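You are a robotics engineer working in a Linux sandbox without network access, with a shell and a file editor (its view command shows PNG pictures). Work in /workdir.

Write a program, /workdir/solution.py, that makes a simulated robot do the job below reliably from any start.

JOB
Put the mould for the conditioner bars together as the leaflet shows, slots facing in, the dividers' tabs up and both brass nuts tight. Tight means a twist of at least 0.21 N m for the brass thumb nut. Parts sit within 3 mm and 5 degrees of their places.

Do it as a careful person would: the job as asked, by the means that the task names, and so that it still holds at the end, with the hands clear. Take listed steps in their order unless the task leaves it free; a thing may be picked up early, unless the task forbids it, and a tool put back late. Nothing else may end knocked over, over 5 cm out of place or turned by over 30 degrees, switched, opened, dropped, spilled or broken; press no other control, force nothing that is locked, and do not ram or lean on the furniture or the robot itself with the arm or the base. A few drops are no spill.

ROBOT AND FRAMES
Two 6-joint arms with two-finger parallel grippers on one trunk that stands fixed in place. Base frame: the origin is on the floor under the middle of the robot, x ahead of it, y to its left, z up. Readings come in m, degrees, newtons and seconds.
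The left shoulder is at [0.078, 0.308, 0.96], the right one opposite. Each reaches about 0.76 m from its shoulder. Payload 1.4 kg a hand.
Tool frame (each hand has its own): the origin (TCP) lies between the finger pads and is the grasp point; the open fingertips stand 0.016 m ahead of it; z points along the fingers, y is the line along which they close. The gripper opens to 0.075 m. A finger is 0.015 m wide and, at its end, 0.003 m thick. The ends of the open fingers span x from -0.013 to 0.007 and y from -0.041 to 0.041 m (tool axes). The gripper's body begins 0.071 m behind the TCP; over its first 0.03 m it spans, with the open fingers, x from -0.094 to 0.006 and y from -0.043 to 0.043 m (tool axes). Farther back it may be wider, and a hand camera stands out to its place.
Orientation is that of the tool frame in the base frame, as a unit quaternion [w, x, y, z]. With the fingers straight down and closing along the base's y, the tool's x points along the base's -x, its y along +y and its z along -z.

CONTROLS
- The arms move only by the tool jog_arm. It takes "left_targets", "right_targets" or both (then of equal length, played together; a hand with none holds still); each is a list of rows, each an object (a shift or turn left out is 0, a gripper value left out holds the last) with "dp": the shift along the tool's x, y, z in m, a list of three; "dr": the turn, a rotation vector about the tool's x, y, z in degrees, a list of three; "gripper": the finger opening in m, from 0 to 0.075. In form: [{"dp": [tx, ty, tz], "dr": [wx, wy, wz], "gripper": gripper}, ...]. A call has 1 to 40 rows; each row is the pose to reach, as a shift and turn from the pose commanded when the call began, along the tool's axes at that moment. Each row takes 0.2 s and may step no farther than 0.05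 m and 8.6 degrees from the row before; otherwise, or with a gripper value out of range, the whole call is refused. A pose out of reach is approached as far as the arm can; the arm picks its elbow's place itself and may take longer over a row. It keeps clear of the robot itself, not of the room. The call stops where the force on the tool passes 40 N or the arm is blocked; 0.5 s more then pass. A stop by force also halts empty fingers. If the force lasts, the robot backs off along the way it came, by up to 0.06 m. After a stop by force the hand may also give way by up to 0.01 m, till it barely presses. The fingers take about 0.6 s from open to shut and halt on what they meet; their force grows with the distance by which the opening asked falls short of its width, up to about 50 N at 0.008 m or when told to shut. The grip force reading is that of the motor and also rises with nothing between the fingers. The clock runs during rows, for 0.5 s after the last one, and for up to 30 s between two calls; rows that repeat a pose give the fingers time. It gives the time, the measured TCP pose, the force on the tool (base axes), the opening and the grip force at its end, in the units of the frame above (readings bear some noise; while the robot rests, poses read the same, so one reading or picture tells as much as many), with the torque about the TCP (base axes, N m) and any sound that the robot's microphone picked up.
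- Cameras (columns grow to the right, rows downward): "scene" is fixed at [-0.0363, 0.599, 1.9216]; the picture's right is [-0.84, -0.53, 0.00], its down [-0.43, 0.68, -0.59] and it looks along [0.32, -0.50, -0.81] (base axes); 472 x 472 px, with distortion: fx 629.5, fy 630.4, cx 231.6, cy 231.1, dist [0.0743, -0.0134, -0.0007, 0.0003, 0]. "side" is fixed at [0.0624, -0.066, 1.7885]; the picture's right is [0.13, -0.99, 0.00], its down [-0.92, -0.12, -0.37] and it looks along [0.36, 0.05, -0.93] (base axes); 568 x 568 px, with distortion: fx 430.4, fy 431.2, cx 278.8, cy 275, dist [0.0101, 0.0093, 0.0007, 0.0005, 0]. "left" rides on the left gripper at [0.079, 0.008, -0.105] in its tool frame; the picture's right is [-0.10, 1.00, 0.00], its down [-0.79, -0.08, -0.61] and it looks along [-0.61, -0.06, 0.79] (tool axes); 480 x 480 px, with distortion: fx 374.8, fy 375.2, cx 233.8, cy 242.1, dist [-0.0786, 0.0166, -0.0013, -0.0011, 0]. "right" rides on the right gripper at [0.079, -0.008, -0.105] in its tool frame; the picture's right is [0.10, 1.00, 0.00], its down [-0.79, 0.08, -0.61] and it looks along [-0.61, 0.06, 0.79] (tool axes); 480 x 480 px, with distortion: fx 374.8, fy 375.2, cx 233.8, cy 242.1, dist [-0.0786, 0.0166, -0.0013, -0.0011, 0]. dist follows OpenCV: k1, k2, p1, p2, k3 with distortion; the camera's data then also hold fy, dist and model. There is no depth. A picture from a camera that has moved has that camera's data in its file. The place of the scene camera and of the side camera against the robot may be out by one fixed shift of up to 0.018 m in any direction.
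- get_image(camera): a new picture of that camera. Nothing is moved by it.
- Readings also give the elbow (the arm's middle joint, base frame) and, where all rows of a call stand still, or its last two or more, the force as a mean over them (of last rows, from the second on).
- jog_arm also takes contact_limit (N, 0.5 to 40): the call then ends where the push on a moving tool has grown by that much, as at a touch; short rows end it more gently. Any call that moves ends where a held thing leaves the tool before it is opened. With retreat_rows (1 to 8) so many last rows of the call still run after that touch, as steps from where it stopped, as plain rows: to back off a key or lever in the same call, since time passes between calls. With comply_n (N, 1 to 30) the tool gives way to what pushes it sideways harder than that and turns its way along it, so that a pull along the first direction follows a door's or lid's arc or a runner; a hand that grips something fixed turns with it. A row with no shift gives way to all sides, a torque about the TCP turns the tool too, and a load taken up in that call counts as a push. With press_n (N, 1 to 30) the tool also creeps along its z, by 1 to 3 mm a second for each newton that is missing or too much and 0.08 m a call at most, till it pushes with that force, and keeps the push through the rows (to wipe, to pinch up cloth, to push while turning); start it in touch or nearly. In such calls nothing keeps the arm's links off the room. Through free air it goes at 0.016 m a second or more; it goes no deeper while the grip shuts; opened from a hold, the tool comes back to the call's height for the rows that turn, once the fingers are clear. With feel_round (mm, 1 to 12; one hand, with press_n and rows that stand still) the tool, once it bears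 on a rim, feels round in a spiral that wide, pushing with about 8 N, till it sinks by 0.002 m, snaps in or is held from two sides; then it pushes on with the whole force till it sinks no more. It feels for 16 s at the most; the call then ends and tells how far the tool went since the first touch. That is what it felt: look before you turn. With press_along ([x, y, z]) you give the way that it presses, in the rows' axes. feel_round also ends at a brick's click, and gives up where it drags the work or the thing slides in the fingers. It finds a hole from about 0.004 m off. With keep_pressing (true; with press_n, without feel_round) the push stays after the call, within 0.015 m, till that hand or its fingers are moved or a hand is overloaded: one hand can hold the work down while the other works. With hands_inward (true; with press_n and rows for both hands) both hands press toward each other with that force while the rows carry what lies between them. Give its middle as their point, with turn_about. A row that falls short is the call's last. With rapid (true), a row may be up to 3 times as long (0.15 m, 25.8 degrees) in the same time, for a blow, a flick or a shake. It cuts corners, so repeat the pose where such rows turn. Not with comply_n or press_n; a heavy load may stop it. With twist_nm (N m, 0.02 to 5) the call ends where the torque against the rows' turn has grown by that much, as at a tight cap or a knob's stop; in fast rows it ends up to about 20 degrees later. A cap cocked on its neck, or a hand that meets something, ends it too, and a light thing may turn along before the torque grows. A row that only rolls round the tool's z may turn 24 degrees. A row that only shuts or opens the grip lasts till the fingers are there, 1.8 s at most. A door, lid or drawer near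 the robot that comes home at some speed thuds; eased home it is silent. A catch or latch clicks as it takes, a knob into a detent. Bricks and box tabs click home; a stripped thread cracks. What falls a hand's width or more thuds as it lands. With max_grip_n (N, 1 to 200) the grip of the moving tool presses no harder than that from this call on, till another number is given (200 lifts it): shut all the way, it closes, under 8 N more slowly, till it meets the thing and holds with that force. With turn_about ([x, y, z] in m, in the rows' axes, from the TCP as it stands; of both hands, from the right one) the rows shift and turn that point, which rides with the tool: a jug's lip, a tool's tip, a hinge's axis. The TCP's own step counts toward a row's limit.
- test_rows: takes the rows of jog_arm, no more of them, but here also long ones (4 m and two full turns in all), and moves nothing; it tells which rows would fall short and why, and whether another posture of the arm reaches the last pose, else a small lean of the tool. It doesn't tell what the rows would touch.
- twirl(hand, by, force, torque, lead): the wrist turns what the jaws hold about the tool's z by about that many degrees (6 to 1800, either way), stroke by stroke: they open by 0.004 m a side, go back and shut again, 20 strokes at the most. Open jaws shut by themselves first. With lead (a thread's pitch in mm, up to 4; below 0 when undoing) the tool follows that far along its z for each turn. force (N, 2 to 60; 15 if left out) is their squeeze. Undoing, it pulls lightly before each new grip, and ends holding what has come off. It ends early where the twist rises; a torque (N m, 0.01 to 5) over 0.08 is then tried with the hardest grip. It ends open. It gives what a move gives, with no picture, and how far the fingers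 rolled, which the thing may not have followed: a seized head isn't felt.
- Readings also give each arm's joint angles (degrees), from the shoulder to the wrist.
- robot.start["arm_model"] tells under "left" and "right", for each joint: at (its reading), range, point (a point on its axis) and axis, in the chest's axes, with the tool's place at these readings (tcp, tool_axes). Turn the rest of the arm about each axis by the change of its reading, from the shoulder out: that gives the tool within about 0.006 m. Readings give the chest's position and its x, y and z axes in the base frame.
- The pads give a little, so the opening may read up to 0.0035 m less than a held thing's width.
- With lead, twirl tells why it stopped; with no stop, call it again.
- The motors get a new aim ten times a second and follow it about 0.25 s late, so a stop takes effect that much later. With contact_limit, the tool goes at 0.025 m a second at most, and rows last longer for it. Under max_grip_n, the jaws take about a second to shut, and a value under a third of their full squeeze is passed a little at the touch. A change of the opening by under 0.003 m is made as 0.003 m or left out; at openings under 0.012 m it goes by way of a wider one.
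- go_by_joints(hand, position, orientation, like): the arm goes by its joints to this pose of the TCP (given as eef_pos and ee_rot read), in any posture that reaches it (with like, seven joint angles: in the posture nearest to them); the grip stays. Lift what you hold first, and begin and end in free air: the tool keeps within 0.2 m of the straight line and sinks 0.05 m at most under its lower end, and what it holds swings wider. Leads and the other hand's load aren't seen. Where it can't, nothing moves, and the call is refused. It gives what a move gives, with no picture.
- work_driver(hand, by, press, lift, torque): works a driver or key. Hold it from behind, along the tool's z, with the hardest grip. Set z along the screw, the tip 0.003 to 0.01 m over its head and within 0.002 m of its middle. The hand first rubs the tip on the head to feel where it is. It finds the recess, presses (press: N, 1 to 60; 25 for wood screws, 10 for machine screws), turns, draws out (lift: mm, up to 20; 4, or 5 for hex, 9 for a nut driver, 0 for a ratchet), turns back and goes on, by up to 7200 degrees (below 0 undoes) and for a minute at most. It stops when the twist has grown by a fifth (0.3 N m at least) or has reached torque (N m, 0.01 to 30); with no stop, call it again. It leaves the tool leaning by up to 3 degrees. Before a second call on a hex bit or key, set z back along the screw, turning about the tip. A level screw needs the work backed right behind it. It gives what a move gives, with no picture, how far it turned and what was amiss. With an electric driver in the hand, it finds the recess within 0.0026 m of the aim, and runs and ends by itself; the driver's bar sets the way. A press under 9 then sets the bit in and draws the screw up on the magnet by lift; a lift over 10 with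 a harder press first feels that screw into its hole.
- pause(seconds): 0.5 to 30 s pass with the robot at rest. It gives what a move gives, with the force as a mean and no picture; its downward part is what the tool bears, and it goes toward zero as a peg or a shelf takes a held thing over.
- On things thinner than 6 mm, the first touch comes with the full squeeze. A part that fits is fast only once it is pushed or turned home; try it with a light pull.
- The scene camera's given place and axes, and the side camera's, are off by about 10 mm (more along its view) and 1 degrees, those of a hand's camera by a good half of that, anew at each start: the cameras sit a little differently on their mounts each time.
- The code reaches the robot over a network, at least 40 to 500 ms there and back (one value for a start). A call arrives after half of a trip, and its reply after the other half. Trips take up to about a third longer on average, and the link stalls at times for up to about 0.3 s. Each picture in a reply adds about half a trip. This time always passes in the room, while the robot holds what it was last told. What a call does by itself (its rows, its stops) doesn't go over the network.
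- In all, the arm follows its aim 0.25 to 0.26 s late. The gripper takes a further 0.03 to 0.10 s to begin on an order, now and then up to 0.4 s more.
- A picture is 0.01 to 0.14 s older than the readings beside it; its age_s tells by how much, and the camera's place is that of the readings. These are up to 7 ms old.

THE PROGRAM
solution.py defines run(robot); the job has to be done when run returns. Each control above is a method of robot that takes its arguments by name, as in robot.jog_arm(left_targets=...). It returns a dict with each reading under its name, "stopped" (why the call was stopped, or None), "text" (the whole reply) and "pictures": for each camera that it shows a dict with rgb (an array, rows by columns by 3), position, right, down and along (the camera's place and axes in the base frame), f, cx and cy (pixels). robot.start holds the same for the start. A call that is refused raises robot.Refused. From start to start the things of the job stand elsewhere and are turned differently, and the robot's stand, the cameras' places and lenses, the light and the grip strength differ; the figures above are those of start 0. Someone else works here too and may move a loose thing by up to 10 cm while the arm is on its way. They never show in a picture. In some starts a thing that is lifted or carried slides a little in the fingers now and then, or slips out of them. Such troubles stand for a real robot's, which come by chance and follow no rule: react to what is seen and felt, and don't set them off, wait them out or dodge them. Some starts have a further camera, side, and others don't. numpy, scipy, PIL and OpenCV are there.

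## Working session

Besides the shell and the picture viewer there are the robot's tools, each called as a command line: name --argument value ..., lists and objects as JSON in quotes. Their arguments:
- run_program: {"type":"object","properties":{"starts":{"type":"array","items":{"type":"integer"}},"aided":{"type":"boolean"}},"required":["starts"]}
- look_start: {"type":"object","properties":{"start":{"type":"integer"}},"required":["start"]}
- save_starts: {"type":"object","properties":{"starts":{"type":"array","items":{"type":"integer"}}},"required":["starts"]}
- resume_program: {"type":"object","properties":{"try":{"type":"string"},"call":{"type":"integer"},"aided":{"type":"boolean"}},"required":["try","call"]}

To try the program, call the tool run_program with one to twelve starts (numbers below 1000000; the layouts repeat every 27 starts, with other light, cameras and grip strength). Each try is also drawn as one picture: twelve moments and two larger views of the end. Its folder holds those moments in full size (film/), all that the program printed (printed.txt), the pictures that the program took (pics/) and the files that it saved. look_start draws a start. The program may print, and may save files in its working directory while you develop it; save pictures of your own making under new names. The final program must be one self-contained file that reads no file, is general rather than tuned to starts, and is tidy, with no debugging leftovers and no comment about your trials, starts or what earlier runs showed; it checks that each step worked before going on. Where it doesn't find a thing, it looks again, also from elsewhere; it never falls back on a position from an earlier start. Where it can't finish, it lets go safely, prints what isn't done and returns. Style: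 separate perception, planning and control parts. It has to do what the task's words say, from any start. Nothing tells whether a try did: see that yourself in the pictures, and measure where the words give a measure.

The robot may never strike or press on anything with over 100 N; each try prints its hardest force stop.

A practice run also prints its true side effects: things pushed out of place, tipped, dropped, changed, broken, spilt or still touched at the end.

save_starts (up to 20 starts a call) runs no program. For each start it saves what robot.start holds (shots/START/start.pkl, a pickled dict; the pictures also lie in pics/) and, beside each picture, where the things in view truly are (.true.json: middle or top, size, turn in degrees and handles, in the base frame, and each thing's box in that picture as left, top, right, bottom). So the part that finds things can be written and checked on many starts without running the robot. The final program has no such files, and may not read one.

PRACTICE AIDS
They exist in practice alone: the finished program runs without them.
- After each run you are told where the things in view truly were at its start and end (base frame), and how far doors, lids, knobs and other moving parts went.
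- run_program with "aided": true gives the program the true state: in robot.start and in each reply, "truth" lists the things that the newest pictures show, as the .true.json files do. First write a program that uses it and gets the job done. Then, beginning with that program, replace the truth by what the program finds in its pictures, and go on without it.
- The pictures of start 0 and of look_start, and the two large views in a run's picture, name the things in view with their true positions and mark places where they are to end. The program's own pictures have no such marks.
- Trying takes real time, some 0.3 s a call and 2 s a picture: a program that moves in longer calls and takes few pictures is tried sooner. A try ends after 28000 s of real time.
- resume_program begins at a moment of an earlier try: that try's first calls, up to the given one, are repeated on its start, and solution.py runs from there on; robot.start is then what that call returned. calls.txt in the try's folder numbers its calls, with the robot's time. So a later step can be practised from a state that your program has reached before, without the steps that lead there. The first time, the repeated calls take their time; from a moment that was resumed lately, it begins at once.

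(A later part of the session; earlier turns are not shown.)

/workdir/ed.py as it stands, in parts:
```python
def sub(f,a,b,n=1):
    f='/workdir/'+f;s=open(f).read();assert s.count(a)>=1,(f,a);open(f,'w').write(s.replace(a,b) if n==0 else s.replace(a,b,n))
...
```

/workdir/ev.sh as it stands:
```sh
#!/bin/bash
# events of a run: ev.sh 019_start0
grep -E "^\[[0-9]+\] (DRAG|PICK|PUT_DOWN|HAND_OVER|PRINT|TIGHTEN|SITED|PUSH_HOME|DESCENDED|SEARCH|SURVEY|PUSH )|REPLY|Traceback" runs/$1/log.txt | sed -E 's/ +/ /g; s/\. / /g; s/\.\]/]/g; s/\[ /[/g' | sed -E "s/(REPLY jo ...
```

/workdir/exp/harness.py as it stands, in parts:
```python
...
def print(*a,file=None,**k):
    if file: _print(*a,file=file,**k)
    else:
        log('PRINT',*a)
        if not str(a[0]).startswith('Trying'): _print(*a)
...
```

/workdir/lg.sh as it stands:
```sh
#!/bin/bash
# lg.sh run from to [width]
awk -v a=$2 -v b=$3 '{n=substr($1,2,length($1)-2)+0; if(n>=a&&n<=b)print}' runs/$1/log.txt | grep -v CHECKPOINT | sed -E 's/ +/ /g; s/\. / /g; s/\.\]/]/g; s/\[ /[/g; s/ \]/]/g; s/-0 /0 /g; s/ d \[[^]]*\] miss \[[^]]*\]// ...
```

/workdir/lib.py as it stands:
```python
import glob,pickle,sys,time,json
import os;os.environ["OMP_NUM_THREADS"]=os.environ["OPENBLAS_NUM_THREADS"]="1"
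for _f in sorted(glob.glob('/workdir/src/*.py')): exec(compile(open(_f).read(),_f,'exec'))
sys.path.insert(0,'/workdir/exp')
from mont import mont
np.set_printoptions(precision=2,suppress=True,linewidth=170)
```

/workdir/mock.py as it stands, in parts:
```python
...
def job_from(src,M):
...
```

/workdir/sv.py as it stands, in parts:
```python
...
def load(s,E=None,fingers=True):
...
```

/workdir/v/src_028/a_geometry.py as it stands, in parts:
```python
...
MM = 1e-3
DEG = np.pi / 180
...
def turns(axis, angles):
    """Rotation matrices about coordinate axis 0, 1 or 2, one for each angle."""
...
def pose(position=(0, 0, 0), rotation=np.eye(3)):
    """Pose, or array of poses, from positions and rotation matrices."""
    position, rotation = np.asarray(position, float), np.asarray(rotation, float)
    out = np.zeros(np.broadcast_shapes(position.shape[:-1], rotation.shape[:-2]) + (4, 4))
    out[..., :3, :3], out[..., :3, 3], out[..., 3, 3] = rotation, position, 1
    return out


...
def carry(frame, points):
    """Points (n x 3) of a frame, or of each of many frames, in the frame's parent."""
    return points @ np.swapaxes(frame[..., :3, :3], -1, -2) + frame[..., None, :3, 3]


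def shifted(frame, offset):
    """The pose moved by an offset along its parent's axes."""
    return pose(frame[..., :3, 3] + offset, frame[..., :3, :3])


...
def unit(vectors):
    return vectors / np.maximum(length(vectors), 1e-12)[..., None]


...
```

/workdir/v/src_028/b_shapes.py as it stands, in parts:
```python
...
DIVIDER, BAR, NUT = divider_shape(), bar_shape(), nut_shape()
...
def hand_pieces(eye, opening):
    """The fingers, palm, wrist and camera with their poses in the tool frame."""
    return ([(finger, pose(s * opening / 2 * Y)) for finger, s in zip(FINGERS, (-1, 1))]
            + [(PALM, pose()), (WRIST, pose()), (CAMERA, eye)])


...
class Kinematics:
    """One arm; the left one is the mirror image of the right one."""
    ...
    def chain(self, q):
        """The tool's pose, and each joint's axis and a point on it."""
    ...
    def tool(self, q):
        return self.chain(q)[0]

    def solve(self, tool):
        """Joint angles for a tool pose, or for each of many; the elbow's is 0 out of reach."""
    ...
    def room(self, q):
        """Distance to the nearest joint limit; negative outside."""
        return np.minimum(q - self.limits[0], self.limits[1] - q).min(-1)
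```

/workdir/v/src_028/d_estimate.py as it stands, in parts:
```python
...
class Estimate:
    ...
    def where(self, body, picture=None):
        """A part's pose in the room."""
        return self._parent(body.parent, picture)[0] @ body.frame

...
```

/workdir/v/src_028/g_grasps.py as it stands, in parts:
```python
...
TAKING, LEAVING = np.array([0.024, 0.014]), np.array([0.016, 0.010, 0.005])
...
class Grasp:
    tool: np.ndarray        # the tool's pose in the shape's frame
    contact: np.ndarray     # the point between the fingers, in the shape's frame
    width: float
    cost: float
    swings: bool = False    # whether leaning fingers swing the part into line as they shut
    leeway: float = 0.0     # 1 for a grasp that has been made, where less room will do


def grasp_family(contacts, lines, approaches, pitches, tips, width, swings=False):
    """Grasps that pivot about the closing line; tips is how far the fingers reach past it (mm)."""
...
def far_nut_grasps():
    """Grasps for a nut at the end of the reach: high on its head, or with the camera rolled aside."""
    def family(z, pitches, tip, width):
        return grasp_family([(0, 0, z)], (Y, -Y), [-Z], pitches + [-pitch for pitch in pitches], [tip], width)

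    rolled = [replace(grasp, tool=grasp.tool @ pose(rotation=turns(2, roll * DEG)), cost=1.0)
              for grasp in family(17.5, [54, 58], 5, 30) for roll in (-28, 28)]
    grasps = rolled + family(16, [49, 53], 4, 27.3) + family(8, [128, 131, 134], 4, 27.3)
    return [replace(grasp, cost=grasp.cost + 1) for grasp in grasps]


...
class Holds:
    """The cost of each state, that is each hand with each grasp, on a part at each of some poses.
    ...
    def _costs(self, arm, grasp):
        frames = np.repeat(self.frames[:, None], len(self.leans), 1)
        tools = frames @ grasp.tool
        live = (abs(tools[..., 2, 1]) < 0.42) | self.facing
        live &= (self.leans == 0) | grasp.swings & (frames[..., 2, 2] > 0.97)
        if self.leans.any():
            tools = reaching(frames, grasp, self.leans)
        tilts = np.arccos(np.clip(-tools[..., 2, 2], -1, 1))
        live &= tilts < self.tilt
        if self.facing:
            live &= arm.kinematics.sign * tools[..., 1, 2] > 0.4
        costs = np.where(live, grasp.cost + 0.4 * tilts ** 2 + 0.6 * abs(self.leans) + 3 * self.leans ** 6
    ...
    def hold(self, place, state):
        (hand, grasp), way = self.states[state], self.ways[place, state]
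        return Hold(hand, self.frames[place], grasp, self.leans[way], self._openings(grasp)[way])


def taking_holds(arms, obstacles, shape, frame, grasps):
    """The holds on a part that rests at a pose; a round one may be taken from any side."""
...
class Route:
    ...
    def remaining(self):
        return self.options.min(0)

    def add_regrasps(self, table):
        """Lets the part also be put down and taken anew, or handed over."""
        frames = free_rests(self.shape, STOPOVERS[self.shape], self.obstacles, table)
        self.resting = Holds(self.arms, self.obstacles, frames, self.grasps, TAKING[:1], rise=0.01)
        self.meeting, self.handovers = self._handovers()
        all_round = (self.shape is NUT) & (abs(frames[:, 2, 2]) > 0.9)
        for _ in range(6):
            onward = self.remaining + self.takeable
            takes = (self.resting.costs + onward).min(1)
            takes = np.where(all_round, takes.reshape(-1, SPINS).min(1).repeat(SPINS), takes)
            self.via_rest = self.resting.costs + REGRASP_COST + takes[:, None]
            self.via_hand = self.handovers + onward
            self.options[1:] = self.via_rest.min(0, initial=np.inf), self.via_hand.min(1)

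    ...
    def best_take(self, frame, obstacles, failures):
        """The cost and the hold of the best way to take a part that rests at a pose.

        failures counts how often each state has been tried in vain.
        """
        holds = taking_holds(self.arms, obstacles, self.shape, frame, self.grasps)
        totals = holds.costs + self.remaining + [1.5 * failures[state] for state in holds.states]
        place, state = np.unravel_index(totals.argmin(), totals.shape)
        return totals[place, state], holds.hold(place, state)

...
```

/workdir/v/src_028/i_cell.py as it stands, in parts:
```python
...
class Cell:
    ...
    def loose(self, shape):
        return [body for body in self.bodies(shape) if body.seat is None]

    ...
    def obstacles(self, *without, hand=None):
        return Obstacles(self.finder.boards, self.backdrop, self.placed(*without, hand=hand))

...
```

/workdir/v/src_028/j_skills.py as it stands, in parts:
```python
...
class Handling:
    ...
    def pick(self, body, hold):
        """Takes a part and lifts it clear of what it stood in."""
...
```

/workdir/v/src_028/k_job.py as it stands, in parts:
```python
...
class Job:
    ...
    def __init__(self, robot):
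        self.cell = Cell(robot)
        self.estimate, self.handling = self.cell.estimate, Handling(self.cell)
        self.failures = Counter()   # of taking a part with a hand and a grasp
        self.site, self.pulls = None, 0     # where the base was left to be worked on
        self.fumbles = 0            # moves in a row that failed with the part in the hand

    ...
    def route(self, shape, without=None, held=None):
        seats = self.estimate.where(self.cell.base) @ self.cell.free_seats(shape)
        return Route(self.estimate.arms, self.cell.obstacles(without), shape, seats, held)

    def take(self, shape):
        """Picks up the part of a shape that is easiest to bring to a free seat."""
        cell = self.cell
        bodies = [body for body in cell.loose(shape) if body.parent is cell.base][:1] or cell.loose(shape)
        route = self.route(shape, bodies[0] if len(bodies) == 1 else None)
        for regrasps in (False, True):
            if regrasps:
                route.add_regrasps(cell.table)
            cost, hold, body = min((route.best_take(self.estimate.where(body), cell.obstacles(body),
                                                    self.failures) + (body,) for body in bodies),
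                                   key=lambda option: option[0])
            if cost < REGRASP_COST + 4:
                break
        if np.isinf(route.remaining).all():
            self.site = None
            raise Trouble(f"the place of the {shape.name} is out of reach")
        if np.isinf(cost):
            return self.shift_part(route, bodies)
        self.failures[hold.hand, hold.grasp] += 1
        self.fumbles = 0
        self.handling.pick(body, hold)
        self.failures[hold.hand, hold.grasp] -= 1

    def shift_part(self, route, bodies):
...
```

```bash
cd /workdir; cat > t56.py <<'E'
import pickle,glob,numpy as np,sys
from mock import *
R=[]
for f in glob.glob('runs/02[3-8]*/raw.pkl'):
    for r in pickle.load(open(f,'rb')): R.append((r[4],f,r[-1],r[0]))
Q=np.array([r[0] for r in R])/DEG
print(len(Q),np.percentile(Q[:,0],[90,97,99,99.7,100]))
K=Kinematics('right')
for i in np.argsort(-Q[:,0])[:40]:
    t,a,p=K.chain(Q[i]*DEG);print(Q[i].round(),R[i][1][5:-8],R[i][2],R[i][3][0],p[2].round(3),p[3].round(3),t[:3,3].round(3))
E
python3 t56.py; grep -n "JOINT_HIGH\|JOINT_LOW\|\.limits" src/*.py
```

```text
2877 [42.77 52.03 56.21 64.99 68.98]
[  69.   75.   42.   55.  127. -110.] 028_start37 643 r [ 0.16 -0.04  1.03] [0.25 0.19 0.97] [0.39 0.17 0.79]
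[  69.   75.   42.   54.  128. -111.] 028_start37 645 r [ 0.16 -0.04  1.03] [0.25 0.18 0.97] [0.39 0.18 0.79]
[  69.   75.   43.   54.  128. -110.] 028_start37 646 r [ 0.16 -0.04  1.03] [0.25 0.18 0.97] [0.39 0.17 0.79]
[68. 55. 74.  5. 99. 12.] 028_start47 281 r [ 0.15 -0.08  1.11] [0.24 0.13 1.  ] [0.31 0.26 0.81]
[67. 55. 74.  5. 99. 12.] 028_start47 283 r [ 0.15 -0.08  1.11] [0.24 0.13 1.  ] [0.31 0.26 0.81]
[67. 65. 60.  8. 98. 12.] 028_start47 285 r [ 0.16 -0.06  1.07] [0.26 0.15 0.98] [0.33 0.28 0.78]
[66. 65. 60.  8. 98. 12.] 028_start47 286 r [ 0.16 -0.06  1.07] [0.26 0.15 0.98] [0.33 0.28 0.78]
[ 66.  53.  62.  72. 125. -62.] 028_start53 349 l [ 0.15 -0.09  1.12] [0.26 0.14 1.07] [0.35 0.04 0.89]
[  65.   81.   35.   55.  122. -114.] 028_start37 650 r [ 0.18 -0.05  1.  ] [0.28 0.18 0.95] [0.41 0.17 0.76]
[ 65.  39. 111. -18. 120.  25.] 028_start53 440 r [ 0.14 -0.13  1.16] [0.21 0.03 0.98] [0.33 0.12 0.79]
[  65.   81.   35.   55.  122. -114.] 028_start37 649 r [ 0.18 -0.05  1.  ] [0.28 0.18 0.95] [0.41 0.17 0.76]
[  65.   81.   35.   54.  123. -114.] 028_start37 648 r [ 0.18 -0.05  1.  ] [0.28 0.18 0.95] [0.42 0.17 0.76]
[ 64.  39. 111. -18. 121.  24.] 028_start53 443 r [ 0.14 -0.13  1.16] [0.22 0.02 0.98] [0.34 0.12 0.8 ]
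[ 64.  39. 111. -18. 120.  24.] 028_start53 442 r [ 0.14 -0.13  1.16] [0.22 0.02 0.98] [0.34 0.12 0.8 ]
[ 63.  55.  55.  75. 126. -12.] 028_start29 615 l [ 0.17 -0.09  1.11] [0.28 0.14 1.08] [0.34 0.03 0.88]
[ 60.  59.  54.  31. 114.  39.] 028_start53 124 l [ 0.18 -0.09  1.09] [0.3  0.13 1.05] [0.4  0.2  0.84]
[ 60.  59.  52.  34. 112.  38.] 028_start53 117 l [ 0.18 -0.09  1.1 ] [0.31 0.13 1.07] [0.39 0.21 0.85]
[ 60.  59.  54.  31. 113.  38.] 028_start53 121 l [ 0.18 -0.09  1.09] [0.31 0.13 1.05] [0.4  0.2  0.84]
[ 60.  59.  54.  31. 114.  38.] 028_start53 122 l [ 0.18 -0.09  1.09] [0.31 0.13 1.05] [0.4  0.2  0.84]
[ 60.  59.  55.  30. 113.  39.] 028_start53 119 l [ 0.18 -0.09  1.09] [0.31 0.13 1.05] [0.4  0.21 0.84]
[ 60.  17. 116.  21. 118. -11.] 028_start53 351 l [ 0.11 -0.21  1.21] [ 0.22 -0.03  1.09] [ 0.32 -0.02  0.87]
[  58.   31.   86.   73.  109. -103.] 028_start40 364 l [ 0.14 -0.17  1.19] [0.27 0.04 1.13] [ 0.34 -0.03  0.91]
[ 58.  62.  46.  58. 106.  51.] 028_start53 312 r [ 0.19 -0.09  1.08] [0.33 0.13 1.06] [0.35 0.15 0.82]
[ 57.  62.  43.  62. 105.  51.] 028_start53 316 r [ 0.2  -0.09  1.08] [0.33 0.12 1.08] [0.36 0.14 0.83]
[ 57.  62.  44.  61. 105.  51.] 028_start53 315 r [ 0.2  -0.09  1.08] [0.33 0.12 1.07] [0.36 0.14 0.83]
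[ 57.  62.  45.  60. 106.  51.] 028_start53 314 r [ 0.2  -0.09  1.08] [0.33 0.12 1.07] [0.36 0.14 0.83]
[ 57.  40.  91.  48.  90. -64.] 028_start40 367 r [ 0.17 -0.14  1.16] [0.29 0.05 1.04] [0.31 0.01 0.8 ]
[ 57.  55.  47.  74. 110.  72.] 028_start39 450 l [ 0.19 -0.1   1.11] [0.33 0.11 1.12] [0.35 0.1  0.88]
[ 56.  54.  50.  69. 110.  71.] 028_start39 456 l [ 0.19 -0.1   1.11] [0.33 0.1  1.11] [0.35 0.11 0.87]
[ 56.  54.  50.  69. 110.  72.] 028_start39 454 l [ 0.19 -0.1   1.11] [0.33 0.1  1.11] [0.35 0.11 0.87]
[ 56.  54.  50.  69. 110.  72.] 028_start39 452 l [ 0.19 -0.1   1.11] [0.33 0.1  1.11] [0.35 0.11 0.87]
[ 56.  48.  65.  33. 114.  39.] 028_start35 363 l [ 0.18 -0.12  1.14] [0.32 0.09 1.1 ] [0.42 0.15 0.89]
[ 56.  67.  45.  54. 105.  49.] 028_start53 320 r [ 0.21 -0.08  1.06] [0.35 0.12 1.02] [0.38 0.14 0.78]
[ 56.  67.  45.  54. 105.  49.] 028_start53 319 r [ 0.21 -0.08  1.06] [0.35 0.12 1.02] [0.37 0.14 0.78]
[ 56.  67.  45.  54. 105.  49.] 028_start53 318 r [ 0.21 -0.08  1.06] [0.35 0.12 1.03] [0.37 0.14 0.79]
[ 55.  48.  65.  33. 113.  39.] 028_start35 376 l [ 0.18 -0.12  1.14] [0.33 0.08 1.09] [0.42 0.15 0.88]
[ 55.  46.  62.  71. 115.  86.] 028_start53 353 l [ 0.18 -0.13  1.14] [0.32 0.08 1.12] [0.35 0.06 0.88]
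[ 55.  48.  67.  30. 114.  39.] 028_start35 365 l [ 0.18 -0.12  1.14] [0.33 0.08 1.09] [0.42 0.15 0.88]
[ 55.  48.  67.  30. 113.  40.] 028_start35 367 l [ 0.18 -0.12  1.14] [0.33 0.08 1.09] [0.42 0.15 0.88]
[ 55.  48.  67.  30. 113.  41.] 028_start35 368 l [ 0.18 -0.12  1.14] [0.33 0.08 1.09] [0.42 0.15 0.88]
src/b_shapes.py:216:JOINT_LOW = np.array([-120, -88, 32, -88, 2, -118]) * DEG
src/b_shapes.py:217:JOINT_HIGH = np.array([120, 118, 175, 88, 178, 118]) * DEG
src/b_shapes.py:231:        self.limits = np.array([JOINT_LOW, JOINT_HIGH])
src/b_shapes.py:282:        return np.minimum(q - self.limits[0], self.limits[1] - q).min(-1)
src/d_estimate.py:240:            arm.kinematics.limits = arm.nominal.limits + self.values[arm.offsets]
src/h_arm.py:87:        for command in np.clip(commands, JOINT_LOW - 8 * DEG * (np.arange(6) == 2), JOINT_HIGH):
src/h_arm.py:113:        command = np.clip(self.reading + self.offset(self.reading), JOINT_LOW, JOINT_HIGH)
```

```bash
cd /workdir; nproc; cat > t57.py <<'E'
from t30 import *
job=job_from('runs/028_start34/ck517.pkl',[0]);c=job.cell
b=c.loose(NUT)[0];F=c.estimate.where(b);print(F.round(3),c.finder.boards)
arms=job.estimate.arms;K=arms['left'].kinematics;print(K.origin,K.limits/DEG,arms['left'].eye.round(3))
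obs=c.obstacles(b)
U=pose(F[:3,3],np.eye(3));inw=unit((K.origin-F[:3,3])*(1,1,0))
r=job.route(NUT,b);r.add_regrasps(c.table)
for G in (F,U):
  for d in range(0,30,3):
    H=taking_holds(arms,obs,NUT,shifted(G,d*MM*inw),r.grasps);ok=np.flatnonzero(np.isfinite(H.costs.min(0)));print(d,ok,H.costs.min(0)[ok].round(1),r.remaining[ok].round(1))
E
python3 t57.py; ./ev.sh 028_start34 | tail -25; grep -h "nut" runs/028_start34/log.txt | grep STOCK | head -4
```

```text
2
[[ 1.   -0.01  0.04  0.75]
 [ 0.01  1.    0.01  0.12]
 [-0.04 -0.01  1.    0.75]
 [ 0.    0.    0.    1.  ]] [[False False False ... False False False]
 [False False False ... False False False]
 [False False False ... False False False]
 ...
 [False False False ... False False False]
 [False False False ... False False False]
 [False False False ... False False False]]
[0.07 0.3  0.96] [[-119.87  -89.47   32.24  -85.9     1.72 -117.94]
 [ 120.13  116.53  175.24   90.1   177.72  118.06]] [[-0.1  -0.78 -0.62  0.08]
 [ 0.99 -0.08 -0.05  0.01]
 [-0.01 -0.62  0.78 -0.1 ]
 [ 0.    0.    0.    1.  ]]
0 [] [] []
3 [256 257] [3.5 3.3] [inf inf]
6 [248 256 257] [3.5 3.4 3.2] [10.8  inf  inf]
9 [248 256 257] [3.4 3.3 3.1] [10.8  inf  inf]
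12 [248 256 257] [3.3 3.2 3. ] [10.8  inf  inf]
15 [248 254 255 256 257] [3.2 3.2 3.1 3.2 3. ] [10.8  inf  inf  inf  inf]
18 [246 248 254 255 256 257] [3.3 3.1 3.1 3.  3.2 3. ] [ inf 10.8  inf  inf  inf  inf]
21 [246 248 254 255 256 257 265] [3.1 3.1 3.  2.9 3.2 3.  2.1] [ inf 10.8  inf  inf  inf  inf  5.7]
24 [131 246 248 254 255 256 257 265] [1.  3.  3.1 3.  2.8 3.1 2.9 1.9] [ 4.6  inf 10.8  inf  inf  inf  inf  5.7]
27 [130 131 246 248 249 254 255 256 257 265] [0.9 0.8 2.9 3.1 3.4 2.9 2.8 3.1 2.9 1.8] [ 4.5  4.6  inf 10.8 10.7  inf  inf  inf  inf  5.7]
0 [257] [3.5] [inf]
3 [257] [3.4] [inf]
6 [257] [3.3] [inf]
9 [246 249 254 255 257] [3.3 3.7 3.3 3.3 3.3] [ inf 10.7  inf  inf  inf]
12 [246 249 254 255 257 265] [3.2 3.5 3.2 3.2 3.3 2.1] [ inf 10.7  inf  inf  inf  5.7]
15 [131 246 249 254 255 257 265] [1.  3.1 3.4 3.1 3.1 3.3 1.9] [ 4.6  inf 10.7  inf  inf  inf  5.7]
18 [130 131 246 249 254 255 257 261 265] [1.  0.9 3.  3.4 3.  3.  3.2 2.1 1.8] [ 4.5  4.6  inf 10.7  inf  inf  inf  5.7  5.7]
21 [ 35 130 131 246 247 249 254 255 257 261 265] [1.  0.9 0.8 3.  3.3 3.3 3.  3.  3.2 1.9 1.8] [ 4.6  4.5  4.6  inf  inf 10.7  inf  inf  inf  5.7  5.7]
24 [ 34  35 130 131 246 247 249 254 255 257 261 265] [1.  0.9 0.8 0.7 3.  3.2 3.3 3.  3.  3.2 1.8 1.7] [ 4.5  4.6  4.5  4.6  inf  inf 10.7  inf  inf  inf  5.7  5.7]
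27 [ 34  35 130 131 246 247 249 254 255 257 261 264 265] [0.8 0.8 0.7 0.7 2.9 3.1 3.3 2.9 2.9 3.2 1.8 2.  1.7] [ 4.5  4.6  4.5  4.6  inf  inf 10.7  inf  inf  inf  5.7  5.6  5.7]
[422] PICK t=854 clamp bar right c[0 0 5] tilt 34 lean 0 open 58 at [504 87 757]
[433] PUSH_HOME t=877 clamp bar right c[0 0 5] tilt 33 lean 0 open 50 at [498 -203 816] seat [103 -0]
[444] DESCENDED True [0.7 0.1 0.8] [0.1 0.2 -0.1]
[447] PICK t=896 nut left c[0 0 14] tilt 22 lean 0 open 51 at [531 161 748]
[455] PUSH_HOME t=914 nut left c[0 0 14] tilt 22 lean 0 open 43 at [465 0 826] seat [-103 0]
[467] DESCENDED True [-0.4 -0.9 8.5] [-0.6 0.2 -0.1]
[472] TIGHTEN t=944 ('', 'left', 204, 14)
[517] TIGHTENED z 0.3
[517] PRINT Trying again: the nut can't be taken where it is.
[517] SEARCH t=1130 nut
[525] PRINT Trying again: the nut can't be taken where it is.
[525] SEARCH t=1155 nut
[533] PRINT Trying again: the nut can't be taken where it is.
[533] SEARCH t=1181 nut
[541] PRINT Trying again: the nut can't be taken where it is.
[541] SEARCH t=1206 nut
[549] PRINT Trying again: the nut can't be taken where it is.
[549] SEARCH t=1232 nut
[557] PRINT Trying again: the nut can't be taken where it is.
[557] SEARCH t=1257 nut
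[565] PRINT Trying again: the nut can't be taken where it is.
[565] SEARCH t=1283 nut
[573] PRINT Trying again: the nut can't be taken where it is.
[573] PRINT CAPPED
[573] PRINT MB 388 calls 573 sim 1308 real 3105 robot 2829
[52]   STOCK nut [531. 161. 758.] yaw -1 tilt 1  est-true [ 2.8  1.5 -0.2] yaw 61.9 tilt 1/0
[52]   STOCK nut [751. 120. 758.] yaw 0 tilt 2  est-true [3.2 0.7 0.4] yaw -49.6 tilt 2/0
[332]   STOCK nut [531. 161. 758.] yaw -1 tilt 1  est-true [ 2.6  1.1 -0.1] yaw 61.8 tilt 1/0
[332]   STOCK nut [751. 119. 759.] yaw 0 tilt 2  est-true [ 2.9 -0.4  0.5] yaw -49.7 tilt 2/0
```

```bash
cd /workdir; sed -n 1,88p src/f_paths.py | sed -n 1,75p; cat exp/x_take.py exp/which.py; cat > t58.py <<'E'
from t30 import *
job=job_from('runs/028_start34/ck517.pkl',[0]);c=job.cell
arms=job.estimate.arms;A=arms['left'];K=A.kinematics
out=[]
for z,p,roll,tip in itertools.product((14,16,17.5,19),(49,54,58,62,66),(-60,-50,-40,-28,0,28,40,50,60),(3,)):
    g=grasp_family([(0,0,z)],(Y,-Y),[-Z],[p,-p],[tip],30)
    for gg in g:
        T=gg.tool@pose(rotation=turns(2,roll*DEG))
        if T[2,0]>0: continue
        low=[min(carry(T,np.vstack([carry(f,sh.corners) for sh,f in hand_pieces(A.eye,o)[i:j]]))[:,2])/MM for o in(0.044,) for i,j in((0,2),(2,4),(4,5))]
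        best=0
        rs=np.arange(.66,.77,.001)
        Fs=pose(K.origin*(1,1,0)+np.outer(rs,X)+.748*Z)[:,None]@pose(rotation=turns(2,np.arange(0,360,5)*DEG))[None]
        ok=(K.room(K.solve(Fs@T))>2*DEG).any(1)
        out.append((rs[ok].max() if ok.any() else 0,z,p,roll,np.round(low,1),round(T[2,1],2)));break
for o in sorted(out,key=lambda o:-o[0]):
    if min(o[4])>-1: print(*o)
E
python3 t58.py | head -40
```

```text
# ======================================================================================
# Planning: free space, paths and viewpoints
# ======================================================================================

def thin_out(points, cell):
    """One of the points in each cube of a lattice."""
    return points[np.unique(np.floor(points / cell), axis=0, return_index=True)[1]]


WIDE_OPEN = 0.075
BEAM_TOP = 0.93     # of the beam that bears the arms, along the near edge of the maps
PARTS_TOP = BOARD_Z + DIVIDER.high[2]
FINGER_POINTS = [np.vstack([finger.corners, thin_out(finger.points, 4 * MM),
                            thin_out(finger.skin, 9 * MM)]) for finger in FINGERS]


def hand_points(eye, opening, coarse=False):
    """Points all over a gripper with its wrist and camera, in the tool frame."""
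    stalk = np.linspace((0, 0, -0.12), eye[:3, 3] - 0.02 * Z, 8)
    body = np.vstack([PALM.corners, PALM.skin, WRIST.corners, WRIST.skin, stalk,
                      carry(eye, CAMERA.corners), carry(eye, CAMERA.skin)])
    fingers = [points + s * opening / 2 * Y for points, s in zip(FINGER_POINTS, (-1, 1))]
    if coarse:
        return np.vstack([thin_out(body, 45 * MM)] + [points[:20] for points in fingers]
                         + [thin_out(points, 18 * MM) for points in fingers])
    return np.vstack([body] + fingers)


class Obstacles:
    """The table's contents as height maps, for telling how clear of them points are."""

    GRID = Grid(2 * MM)
    MARGINS = np.array([0, 2, 4, 8, 14, 24]) * MM

    def __init__(self, boards, backdrop, placed):
        grid = self.GRID
        on_board = cv2.dilate(boards.astype(np.uint8), np.ones((3, 3)))[MAP.index(grid.points)]
        self.ground = np.where(on_board, BOARD_Z, TABLE_Z)
        behind = grid.points[..., 0] - backdrop[MAP.index(grid.points[0])[1]]
        heights = np.where(behind > 0, TABLE_Z + 0.03 + 3 * behind, 0).astype(np.float32)
        heights[0, abs(grid.points[0, :, 1]) < 0.38] = BEAM_TOP
        solids = [carry(frame, solid.corners) for shape, frame in placed for solid in shape.solids]
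        self.things = np.zeros(grid.shape, np.float32)
        for corners in sorted(solids, key=lambda corners: corners[:, 2].max()):
            grid.fill(self.things, corners, float(corners[:, 2].max()))
        heights = np.maximum(heights, self.things)
        sizes = 2 * np.rint(self.MARGINS / grid.cell).astype(int) + 1
        self.grown = np.stack([cv2.dilate(heights, cv2.getStructuringElement(cv2.MORPH_ELLIPSE, (k, k)))
                               for k in sizes], -1)

    def clearance(self, frames, points, floor_weight=1.0):
        """For each frame, about how far its points stay from everything; 24 mm at most.

        The distance to the table or a board counts floor_weight times, or not at all for 0.
        """
        out = []
        for start in range(0, len(frames), 200):
            world = carry(frames[start:start + 200], points).astype(np.float32)
            cells = self.GRID.index(world)
            gaps = (world[..., 2:] - self.grown[cells]).min(1)
            floor = floor_weight * (world[..., 2] - self.ground[cells]).min(1) if floor_weight else 1
            out.append(np.minimum(np.minimum(gaps, self.MARGINS).max(1), floor))
        return np.concatenate(out + [[]])


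def backdrop_line(boards, placed):
    """For each column of the map, the x from which on nothing is known to be free.

    The leaflet and whatever else stands behind the work lies beyond this line.
    """
    covered = boards.astype(np.uint8)
    for shape, frame in placed:
        MAP.fill(covered, carry(frame, shape.corners), 1)
    farthest = (covered * MAP.points[..., 0]).max(0).astype(np.float32)
    return np.maximum(cv2.dilate(farthest[None], np.ones((1, 61)))[0] + 0.045, 0.6)
def main(robot):
    job=restore_checkpoint(CK);_JOB[0]=job
    try: job.take(SHAPE);print('TAKEN')
    except Trouble as t: print('FAILED',t)
run=harness(main)
CK='/workdir/runs/021_start14/ck225.pkl';SHAPE=WALL
0.7240000000000001 19 62 40 [-0.7 20.9  5. ] 0.57
0.7140000000000001 19 58 -40 [-0.  26.8  3.7] -0.55
0.7140000000000001 19 58 40 [-0.  26.8 13.9] 0.55
0.7110000000000001 17.5 58 28 [ 1.1 31.9  3.4] 0.4
0.7110000000000001 19 58 28 [ 2.6 33.4  4.9] 0.4
0.7100000000000001 16 58 28 [-0.4 30.4  1.9] 0.4
0.7070000000000001 19 54 -50 [-0.8 28.5 19.1] -0.62
0.7070000000000001 19 54 50 [-0.8 28.5 30.7] 0.62
0.7030000000000001 17.5 54 -40 [-0.7 31.2 11.5] -0.52
0.7030000000000001 17.5 54 40 [-0.7 31.2 20.8] 0.52
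0.7030000000000001 19 54 -40 [ 0.8 32.7 13. ] -0.52
0.7030000000000001 19 54 40 [ 0.8 32.7 22.3] 0.52
0.6990000000000001 16 54 -28 [ 0.3 36.   5.3] -0.38
0.6990000000000001 16 54 28 [ 0.3 36.  11.4] 0.38
0.6990000000000001 17.5 54 -28 [ 1.8 37.5  6.8] -0.38
0.6990000000000001 17.5 54 28 [ 1.8 37.5 12.9] 0.38
0.6990000000000001 19 54 -28 [ 3.3 39.   8.3] -0.38
0.6990000000000001 19 54 28 [ 3.3 39.  14.4] 0.38
0.6970000000000001 19 49 -60 [-0.4 33.2 37. ] -0.65
0.6970000000000001 19 49 60 [-0.4 33.2 49.7] 0.65
0.6950000000000001 14 54 0 [ 6.5 52.2  1.1] 0.0
0.6950000000000001 16 54 0 [ 8.5 54.2  3.1] 0.0
0.6950000000000001 17.5 54 0 [10.  55.7  4.6] 0.0
0.6950000000000001 19 54 0 [11.5 57.2  6.1] 0.0
0.6920000000000001 19 49 -50 [ 0.4 36.1 29.7] -0.58
0.6920000000000001 19 49 50 [ 0.4 36.1 40.6] 0.58
0.6880000000000001 17.5 49 -40 [ 0.4 38.5 22.6] -0.49
0.6880000000000001 17.5 49 40 [ 0.4 38.5 31.2] 0.49
0.6880000000000001 19 49 -40 [ 1.9 40.  24.1] -0.49
0.6880000000000001 19 49 40 [ 1.9 40.  32.7] 0.49
0.683 14 49 -28 [-0.8 40.8 14.7] -0.35
0.683 14 49 28 [-0.8 40.8 20.4] 0.35
0.683 16 49 -28 [ 1.2 42.8 16.7] -0.35
0.683 16 49 28 [ 1.2 42.8 22.4] 0.35
0.683 17.5 49 -28 [ 2.7 44.3 18.2] -0.35
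0.683 17.5 49 28 [ 2.7 44.3 23.9] 0.35
0.683 19 49 -28 [ 4.2 45.8 19.7] -0.35
0.683 19 49 28 [ 4.2 45.8 25.4] 0.35
0.678 14 49 0 [ 6.9 57.8 13.6] 0.0
0.678 16 49 0 [ 8.9 59.8 15.6] 0.0
```

```bash
cd /workdir; cat > e1.py <<'E'
from ed import *
sub('src/b_shapes.py','JOINT_HIGH = np.array([120, 118, 175, 88, 178, 118]) * DEG','JOINT_HIGH = np.array([67, 118, 175, 88, 178, 118]) * DEG     # the first is set by the trunk')
sub('src/g_grasps.py','''    rolled = [replace(grasp, tool=grasp.tool @ pose(rotation=turns(2, roll * DEG)), cost=1.0)
              for grasp in family(17.5, [54, 58], 5, 30) for roll in (-28, 28)]
''','''    rolled = [replace(grasp, tool=grasp.tool @ pose(rotation=turns(2, sign * roll * DEG)), cost=cost, leeway=0.5)
              for pitch, roll, tip, cost in ((54, 28, 5, 1), (58, 28, 5, 1), (58, 28, 2, 2), (60.5, 33, 2, 3))
              for grasp in family(17.5, [pitch], tip, 30) for sign in (-1, 1)]
''')
sub('src/g_grasps.py','''    leeway: float = 0.0     # 1 for a grasp that has been made, where less room will do''','''    leeway: float = 0.0     # up to 1 where less room will do: for a last resort, or a grasp once made''')
sub('src/g_grasps.py','''(abs(tools[..., 2, 1]) < 0.42) | self.facing''','''(abs(tools[..., 2, 1]) < 0.42 + 0.2 * grasp.leeway) | self.facing''')
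sub('src/g_grasps.py','''        self.resting = Holds(self.arms, self.obstacles, frames, self.grasps, TAKING[:1], rise=0.01)''','''        self.resting = Holds(self.arms, self.obstacles, frames, self.grasps,
                             TAKING if self.shape is NUT else TAKING[:1], rise=0.01)''')
sub('src/g_grasps.py','''        failures counts how often each state has been tried in vain.
        """
        holds = taking_holds(self.arms, obstacles, self.shape, frame, self.grasps)
        totals = holds.costs + self.remaining + [1.5 * failures[state] for state in holds.states]
''','''        failures counts how often each state, and each hand, has been tried in vain.
        """
        holds = taking_holds(self.arms, obstacles, self.shape, frame, self.grasps)
        totals = holds.costs + self.remaining + [1.5 * failures[state] + max(failures[state[0]] - 1, 0)
                                                 for state in holds.states]
''')
sub('src/k_job.py','''        self.failures[hold.hand, hold.grasp] += 1
        self.fumbles = 0
        self.handling.pick(body, hold)
        self.failures[hold.hand, hold.grasp] -= 1
''','''        self.failures.update([(hold.hand, hold.grasp), hold.hand])
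        self.fumbles = 0
        self.handling.pick(body, hold)
        self.failures[hold.hand, hold.grasp] -= 1
        self.failures[hold.hand] = 0
''')
sub('src/k_job.py','# of taking a part with a hand and a grasp','# of taking a part: with a hand and a grasp, and with a hand')
E
python3 e1.py; python3 build.py exp/harness.py exp/full.py; time python3 t57.py | tail -22; grep -n "GRASPS\[NUT\]\|GRASPS\[" src/*.py
```

```text
 [-0.01 -0.62  0.78 -0.1 ]
 [ 0.    0.    0.    1.  ]]
0 [256 257 264 265 273] [3.7 3.5 4.1 4.  5.1] [7.6 7.6 7.9 7.9 9.7]
3 [256 257 260 264 265 273] [3.5 3.3 4.2 3.9 3.9 5. ] [7.6 7.6 7.9 7.9 7.9 9.7]
6 [252 256 257 260 264 265 273] [3.5 3.4 3.2 4.  3.9 3.8 5. ] [7.6 7.6 7.6 7.9 7.9 7.9 9.7]
9 [252 256 257 260 264 265 273] [3.4 3.3 3.1 3.9 3.8 3.8 5. ] [7.6 7.6 7.6 7.9 7.9 7.9 9.7]
12 [248 249 252 256 257 260 264 265 273] [3.4 3.3 3.3 3.2 3.  3.8 3.8 3.7 5. ] [7.2 7.2 7.6 7.6 7.6 7.9 7.9 7.9 9.7]
15 [248 249 252 256 257 260 264 265 268 273] [3.2 3.1 3.2 3.2 3.  3.8 3.7 3.7 6.1 5. ] [7.2 7.2 7.6 7.6 7.6 7.9 7.9 7.9 9.7 9.7]
18 [244 248 249 252 256 257 260 264 265 268 269 273] [3.3 3.1 3.  3.1 3.2 3.  3.7 3.7 3.7 5.9 5.5 4.9] [7.2 7.2 7.2 7.6 7.6 7.6 7.9 7.9 7.9 9.7 9.7 9.7]
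21 [244 248 249 252 256 257 260 264 265 268 269 273 281] [3.1 3.  2.9 3.1 3.2 3.  3.7 3.7 3.7 5.8 5.3 4.9 2.1] [7.2 7.2 7.2 7.6 7.6 7.6 7.9 7.9 7.9 9.7 9.7 9.7 5.7]
24 [131 244 248 249 252 253 256 257 260 261 264 265 268 269 273 281] [1.  3.  3.  2.8 3.1 3.6 3.1 2.9 3.7 4.1 3.7 3.7 5.8 5.2 4.9 1.9] [4.6 7.2 7.2 7.2 7.6 7.6 7.6 7.6 7.9 7.9 7.9 7.9 9.7 9.7 9.7 5.7]
27 [130 131 244 248 249 252 253 256 257 260 261 264 265 268 269 273 281] [0.9 0.8 2.9 2.9 2.8 3.1 3.4 3.1 2.9 3.7 4.  3.7 3.6 5.7 5.2 4.9 1.8] [4.5 4.6 7.2 7.2 7.2 7.6 7.6 7.6 7.6 7.9 7.9 7.9 7.9 9.7 9.7 9.7 5.7]
0 [257 265 269 273] [3.5 3.9 5.8 5.4] [7.6 7.9 9.7 9.7]
3 [257 265 269 273] [3.4 3.9 5.6 5.3] [7.6 7.9 9.7 9.7]
6 [244 248 249 257 261 265 269 273] [3.4 3.5 3.5 3.3 4.2 3.8 5.5 5.3] [7.2 7.2 7.2 7.6 7.9 7.9 9.7 9.7]
9 [244 248 249 253 257 261 265 269 273] [3.3 3.3 3.3 3.7 3.3 4.1 3.8 5.4 5.3] [7.2 7.2 7.2 7.6 7.6 7.9 7.9 9.7 9.7]
12 [244 248 249 253 257 261 265 269 273 281] [3.2 3.2 3.2 3.5 3.3 4.  3.8 5.4 5.3 2.1] [7.2 7.2 7.2 7.6 7.6 7.9 7.9 9.7 9.7 5.7]
15 [131 244 248 249 253 257 261 265 269 273 281] [1.  3.1 3.1 3.1 3.4 3.3 3.9 3.8 5.4 5.3 1.9] [4.6 7.2 7.2 7.2 7.6 7.6 7.9 7.9 9.7 9.7 5.7]
18 [130 131 244 248 249 253 257 261 265 269 273 277 281] [1.  0.9 3.  3.  3.  3.4 3.2 3.8 3.7 5.3 5.3 2.1 1.8] [4.5 4.6 7.2 7.2 7.2 7.6 7.6 7.9 7.9 9.7 9.7 5.7 5.7]
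21 [ 35 130 131 244 245 248 249 253 257 261 265 269 273 277 281] [1.  0.9 0.8 3.  3.3 3.  3.  3.3 3.2 3.8 3.7 5.3 5.3 1.9 1.8] [4.6 4.5 4.6 7.2 7.2 7.2 7.2 7.6 7.6 7.9 7.9 9.7 9.7 5.7 5.7]
24 [ 34  35 130 131 244 245 248 249 253 257 261 265 268 269 273 277 281] [1.  0.9 0.8 0.7 3.  3.2 3.  3.  3.3 3.2 3.8 3.7 5.9 5.3 5.3 1.8 1.7] [4.5 4.6 4.5 4.6 7.2 7.2 7.2 7.2 7.6 7.6 7.9 7.9 9.7 9.7 9.7 5.7 5.7]
27 [ 34  35 130 131 244 245 248 249 253 257 261 265 268 269 273 277 280 281] [0.8 0.8 0.7 0.7 2.9 3.1 2.9 2.9 3.3 3.2 3.8 3.7 5.8 5.3 5.2 1.8 2.  1.7] [4.5 4.6 4.5 4.6 7.2 7.2 7.2 7.2 7.6 7.6 7.9 7.9 9.7 9.7 9.7 5.7 5.6 5.7]
src/g_grasps.py:265:        self.grasps = GRASPS[shape] + [held] * (held is not None)
src/g_site.py:53:        self.grasps = {shape: [grasp for grasp in GRASPS[shape] if grasp.tool[2, 2] < -0.75
src/g_site.py:154:    before = Holds(arms, obstacles, frames, GRASPS[BASE], TAKING[:1])
src/g_site.py:155:    after = Holds(arms, around, shifted(frames, shift + 0.03 * unit(shift)), GRASPS[BASE], LEAVING[:1])
real	0m8.828s
user	0m8.496s
sys	0m0.136s
```

```bash
cd /workdir; ./ev.sh 028_start49 | sed -n 1,22p; n=$(grep -m1 "PUSH_HOME" runs/028_start49/log.txt | sed -E 's/^\[([0-9]+)\].*/\1/'); ./lg.sh 028_start49 $n $((n+22)) 190
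```

```text
[0] SURVEY t=0 
[51] DRAG t=105 left c[0 0 48] tilt 40 lean 0 open 32 at [478 -38 740] stud 1 by [66 24] from [568 -87 151]
[65] DRAGGED [617 -75 137]
[72] DRAG t=189 right c[0 0 48] tilt 47 lean 0 open 32 at [697 -131 740] stud -1 by [-93 -53] from [620 -64 139]
[83] DRAGGED [563 -98 115]
[89] DRAG t=227 right c[0 0 48] tilt 30 lean 0 open 32 at [611 -189 740] stud -1 by [-117 5] from [569 -95 114]
[97] DRAGGED [493 -94 87]
[103] DRAG t=261 right c[0 0 48] tilt 30 lean 0 open 32 at [507 7 740] stud 1 by [-23 19] from [502 -96 87]
[113] DRAGGED [491 -83 91]
[119] SITED [496 -89 91]
[119] PICK t=297 side left c[12 0 42] tilt 40 lean 28 open 51 at [636 209 749]
[131] PUSH_HOME t=324 side left c[12 0 42] tilt 30 lean 0 open 30 at [459 -90 760] seat [0 37]
[133] PRINT Trying again: the side has slid in the fingers.
[134] PUSH_HOME t=338 side left c[12 0 42] tilt 30 lean 0 open 30 at [459 -90 760] seat [0 36]
[153] DESCENDED False [2 -3.3 9.5] [-1 -0.4 -0.1]
[171] DESCENDED False [1.3 -2.4 9.7] [-0.7 -0.4 -0.1]
[187] DESCENDED False [0.3 -1.1 7.5] [-0.5 -0.2 0 ]
[188] PRINT Trying again: the side won't go into its place.
[189] PUSH_HOME t=433 side left c[12 0 42] tilt 31 lean 0 open 30 at [459 -93 760] seat [0 36]
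[205] DESCENDED False [-0.2 -1.4 7.2] [-0.5 -0 -0.1]
[221] DESCENDED False [-0 -1.4 7.3] [-0.5 -0.1 -0.1]
[240] DESCENDED False [0.6 -1.3 7.5] [-0.6 -0.3 -0.1]
[131] sight side True n157 e0.56 col0.87 con0.51 s2.3 | n158 e0.56 col0.87 con0.51 s2.1 | n152 e0.64 col0.84 con0.50 s1.5 shift [-0.2 -8.3 2.1] [-0.6 -2 -0.1] est-true [-2.5 -4.3 3] yaw -0.3
[131] LEAVE t=324 
[131] PUSH_HOME t=324 side left c[12 0 42] tilt 30 lean 0 open 30 at [459 -90 760] seat [0 37]
[132] follow l [2.1 0.4 4.1] [-0.1 -0.4 0.7] F [-1.9, 1.5, -0.3] w 0.0139
[133] sight side True n153 e0.60 col0.77 con0.24 s0.7 | n158 e0.68 col0.81 con0.34 s2.2 | n204 e0.67 col0.91 con0.69 s3.1 shift [-4.5 -7.2 -4] [-0.4 3.2 0.1] est-true [-4 -1.8 2.1] yaw -0.3 
[133] TROUBLE in push_home the side has slid in the fingers
[133] PRINT Trying again: the side has slid in the fingers.
[133] COME_CLEAR t=335 left
[134] follow l [0.1 0.4 -2.9] [0.1 0 0.1] F [3.2, -2.4, -0.5] w 0.0139
[134] COME_CLEAR t=338 right
[134] LEAVE t=338 
[134] PUSH_HOME t=338 side left c[12 0 42] tilt 30 lean 0 open 30 at [459 -90 760] seat [0 36]
[135] follow l [-1.3 1.8 -7] [0.4 0.4 -0.1] F [-1.0, 0.9, -2.2] w 0.0139
[136] sight side True n203 e0.65 col0.93 con0.68 s0.2 | n 93 e0.68 col0.90 con0.72 s0.1 | n202 e0.65 col0.93 con0.68 s0.0 shift [0 0 0] [0 0 0] est-true [-4.6 -2.8 2.1] yaw -0.2 tilt 0/5
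[136] sight base True n209 e0.84 col0.55 con0.35 s2.6 shift [-1.5 -2.7 1.2] [-0.3 0.1 0.1] est-true [-1.2 -0.4 0.5] yaw 0.2 tilt 0/0
[137] follow l [0.6 0.8 -0.8] [0 0 0.2] F [0.1, -0.5, -1.6] w 0.0139
[138] sight base True n219 e0.91 col0.75 con0.28 s1.5 shift [-0.2 -1.5 0.4] [-0.1 0 -0.1] est-true [-1.3 -1.2 0.5] yaw 0.1 tilt 0/0
[138] sight side True n203 e0.70 col0.93 con0.70 s0.2 | n203 e0.70 col0.94 con0.71 s0.1 | n202 e0.69 col0.92 con0.71 s0.0 shift [0 0 -0] [0 0 -0] est-true [-4.3 -2.2 1.1] yaw 0.4 tilt 0/5
[139] follow l [0.8 -0.1 1.5] [-0.1 0 0.1] F [-0.5, 0.7, -1.2] w 0.0139
[139] settle [-0.6 -2.1 0] [0 0.1 -0.2] -> [-0.3 -0.5 0] [0.5 -0.2 -0.1] 0.8
[140] sight base True n213 e0.84 col0.76 con0.25 s0.8 shift [0.5 0.3 -0.2] [0 0 0.1] est-true [-0.8 -1.1 0.5] yaw 0.2 tilt 0/0
[140] sight side True n203 e0.68 col0.93 con0.70 s0.1 | n204 e0.68 col0.94 con0.70 s0.1 | n204 e0.68 col0.91 con0.70 s0.0 shift [0 0 0] [0 0 -0] est-true [-2.9 -1.6 0.4] yaw 0.2 tilt 1/5
[141] follow l [0.9 -1.4 2] [-0.3 -0.2 -0] F [3.5, -2.8, 0.2] w 0.0139
[142] follow l [0.4 -0.7 0.2] [-0.1 -0.1 -0] F [1.9, -1.8, -1.1] w 0.0139
[143] follow l [0.3 0 -0.1] [-0.1 0.1 0] F [-0.8, 0.6, -0.5] w 0.0139
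[143] settle [0.8 -0.5 0] [0.6 -0.3 0.1] -> [-0.3 -0.1 0] [0.6 -0.2 -0] 0.9
[143] DESCEND t=351 
[144] follow l [1.8 -1.9 9.2] [-0.7 -0.7 -0] F [-2.6, 1.2, -1.5] w 0.0139
[145] follow l [1.6 -2.7 11.5] [-1.1 -0.3 -0.2] F [-3.6, 2.5, 1.5] w 0.0139
[146] follow l [1.9 -1.3 11.7] [-1.1 -0.4 -0.1] F [-3.9, 3.0, -0.4] w 0.0139
[147] follow l [1.8 -1.9 11.8] [-1.1 -0.4 -0.2] F [-3.8, 3.2, -0.3] w 0.0139
[148] follow l [1.4 -2.6 11.7] [-1.1 -0.5 -0.2] F [-4.2, 3.8, 0.5] w 0.0139
[149] follow l [1.8 -3.8 12.1] [-1 -0.4 -0.2] F [1.6, 0.2, 2.9] w 0.0139
[150] follow l [2.6 -3 11.9] [-1 -0.4 -0] F [0.8, 0.2, 1.9] w 0.0139
[151] follow l [1.7 -1.6 11.6] [-1 -0.4 -0.1] F [-3.0, 2.0, 2.9] w 0.0139
[152] follow l [2.2 -2.2 11.7] [-1 -0.4 -0.1] F [0.9, -0.6, 4.0] w 0.0139
[153] follow l [1.7 -2.7 11.7] [-1 -0.4 -0.1] F [-0.4, 0.8, 2.1] w 0.0139
[153] DESCENDED False [2 -3.3 9.5] [-1 -0.4 -0.1]
```

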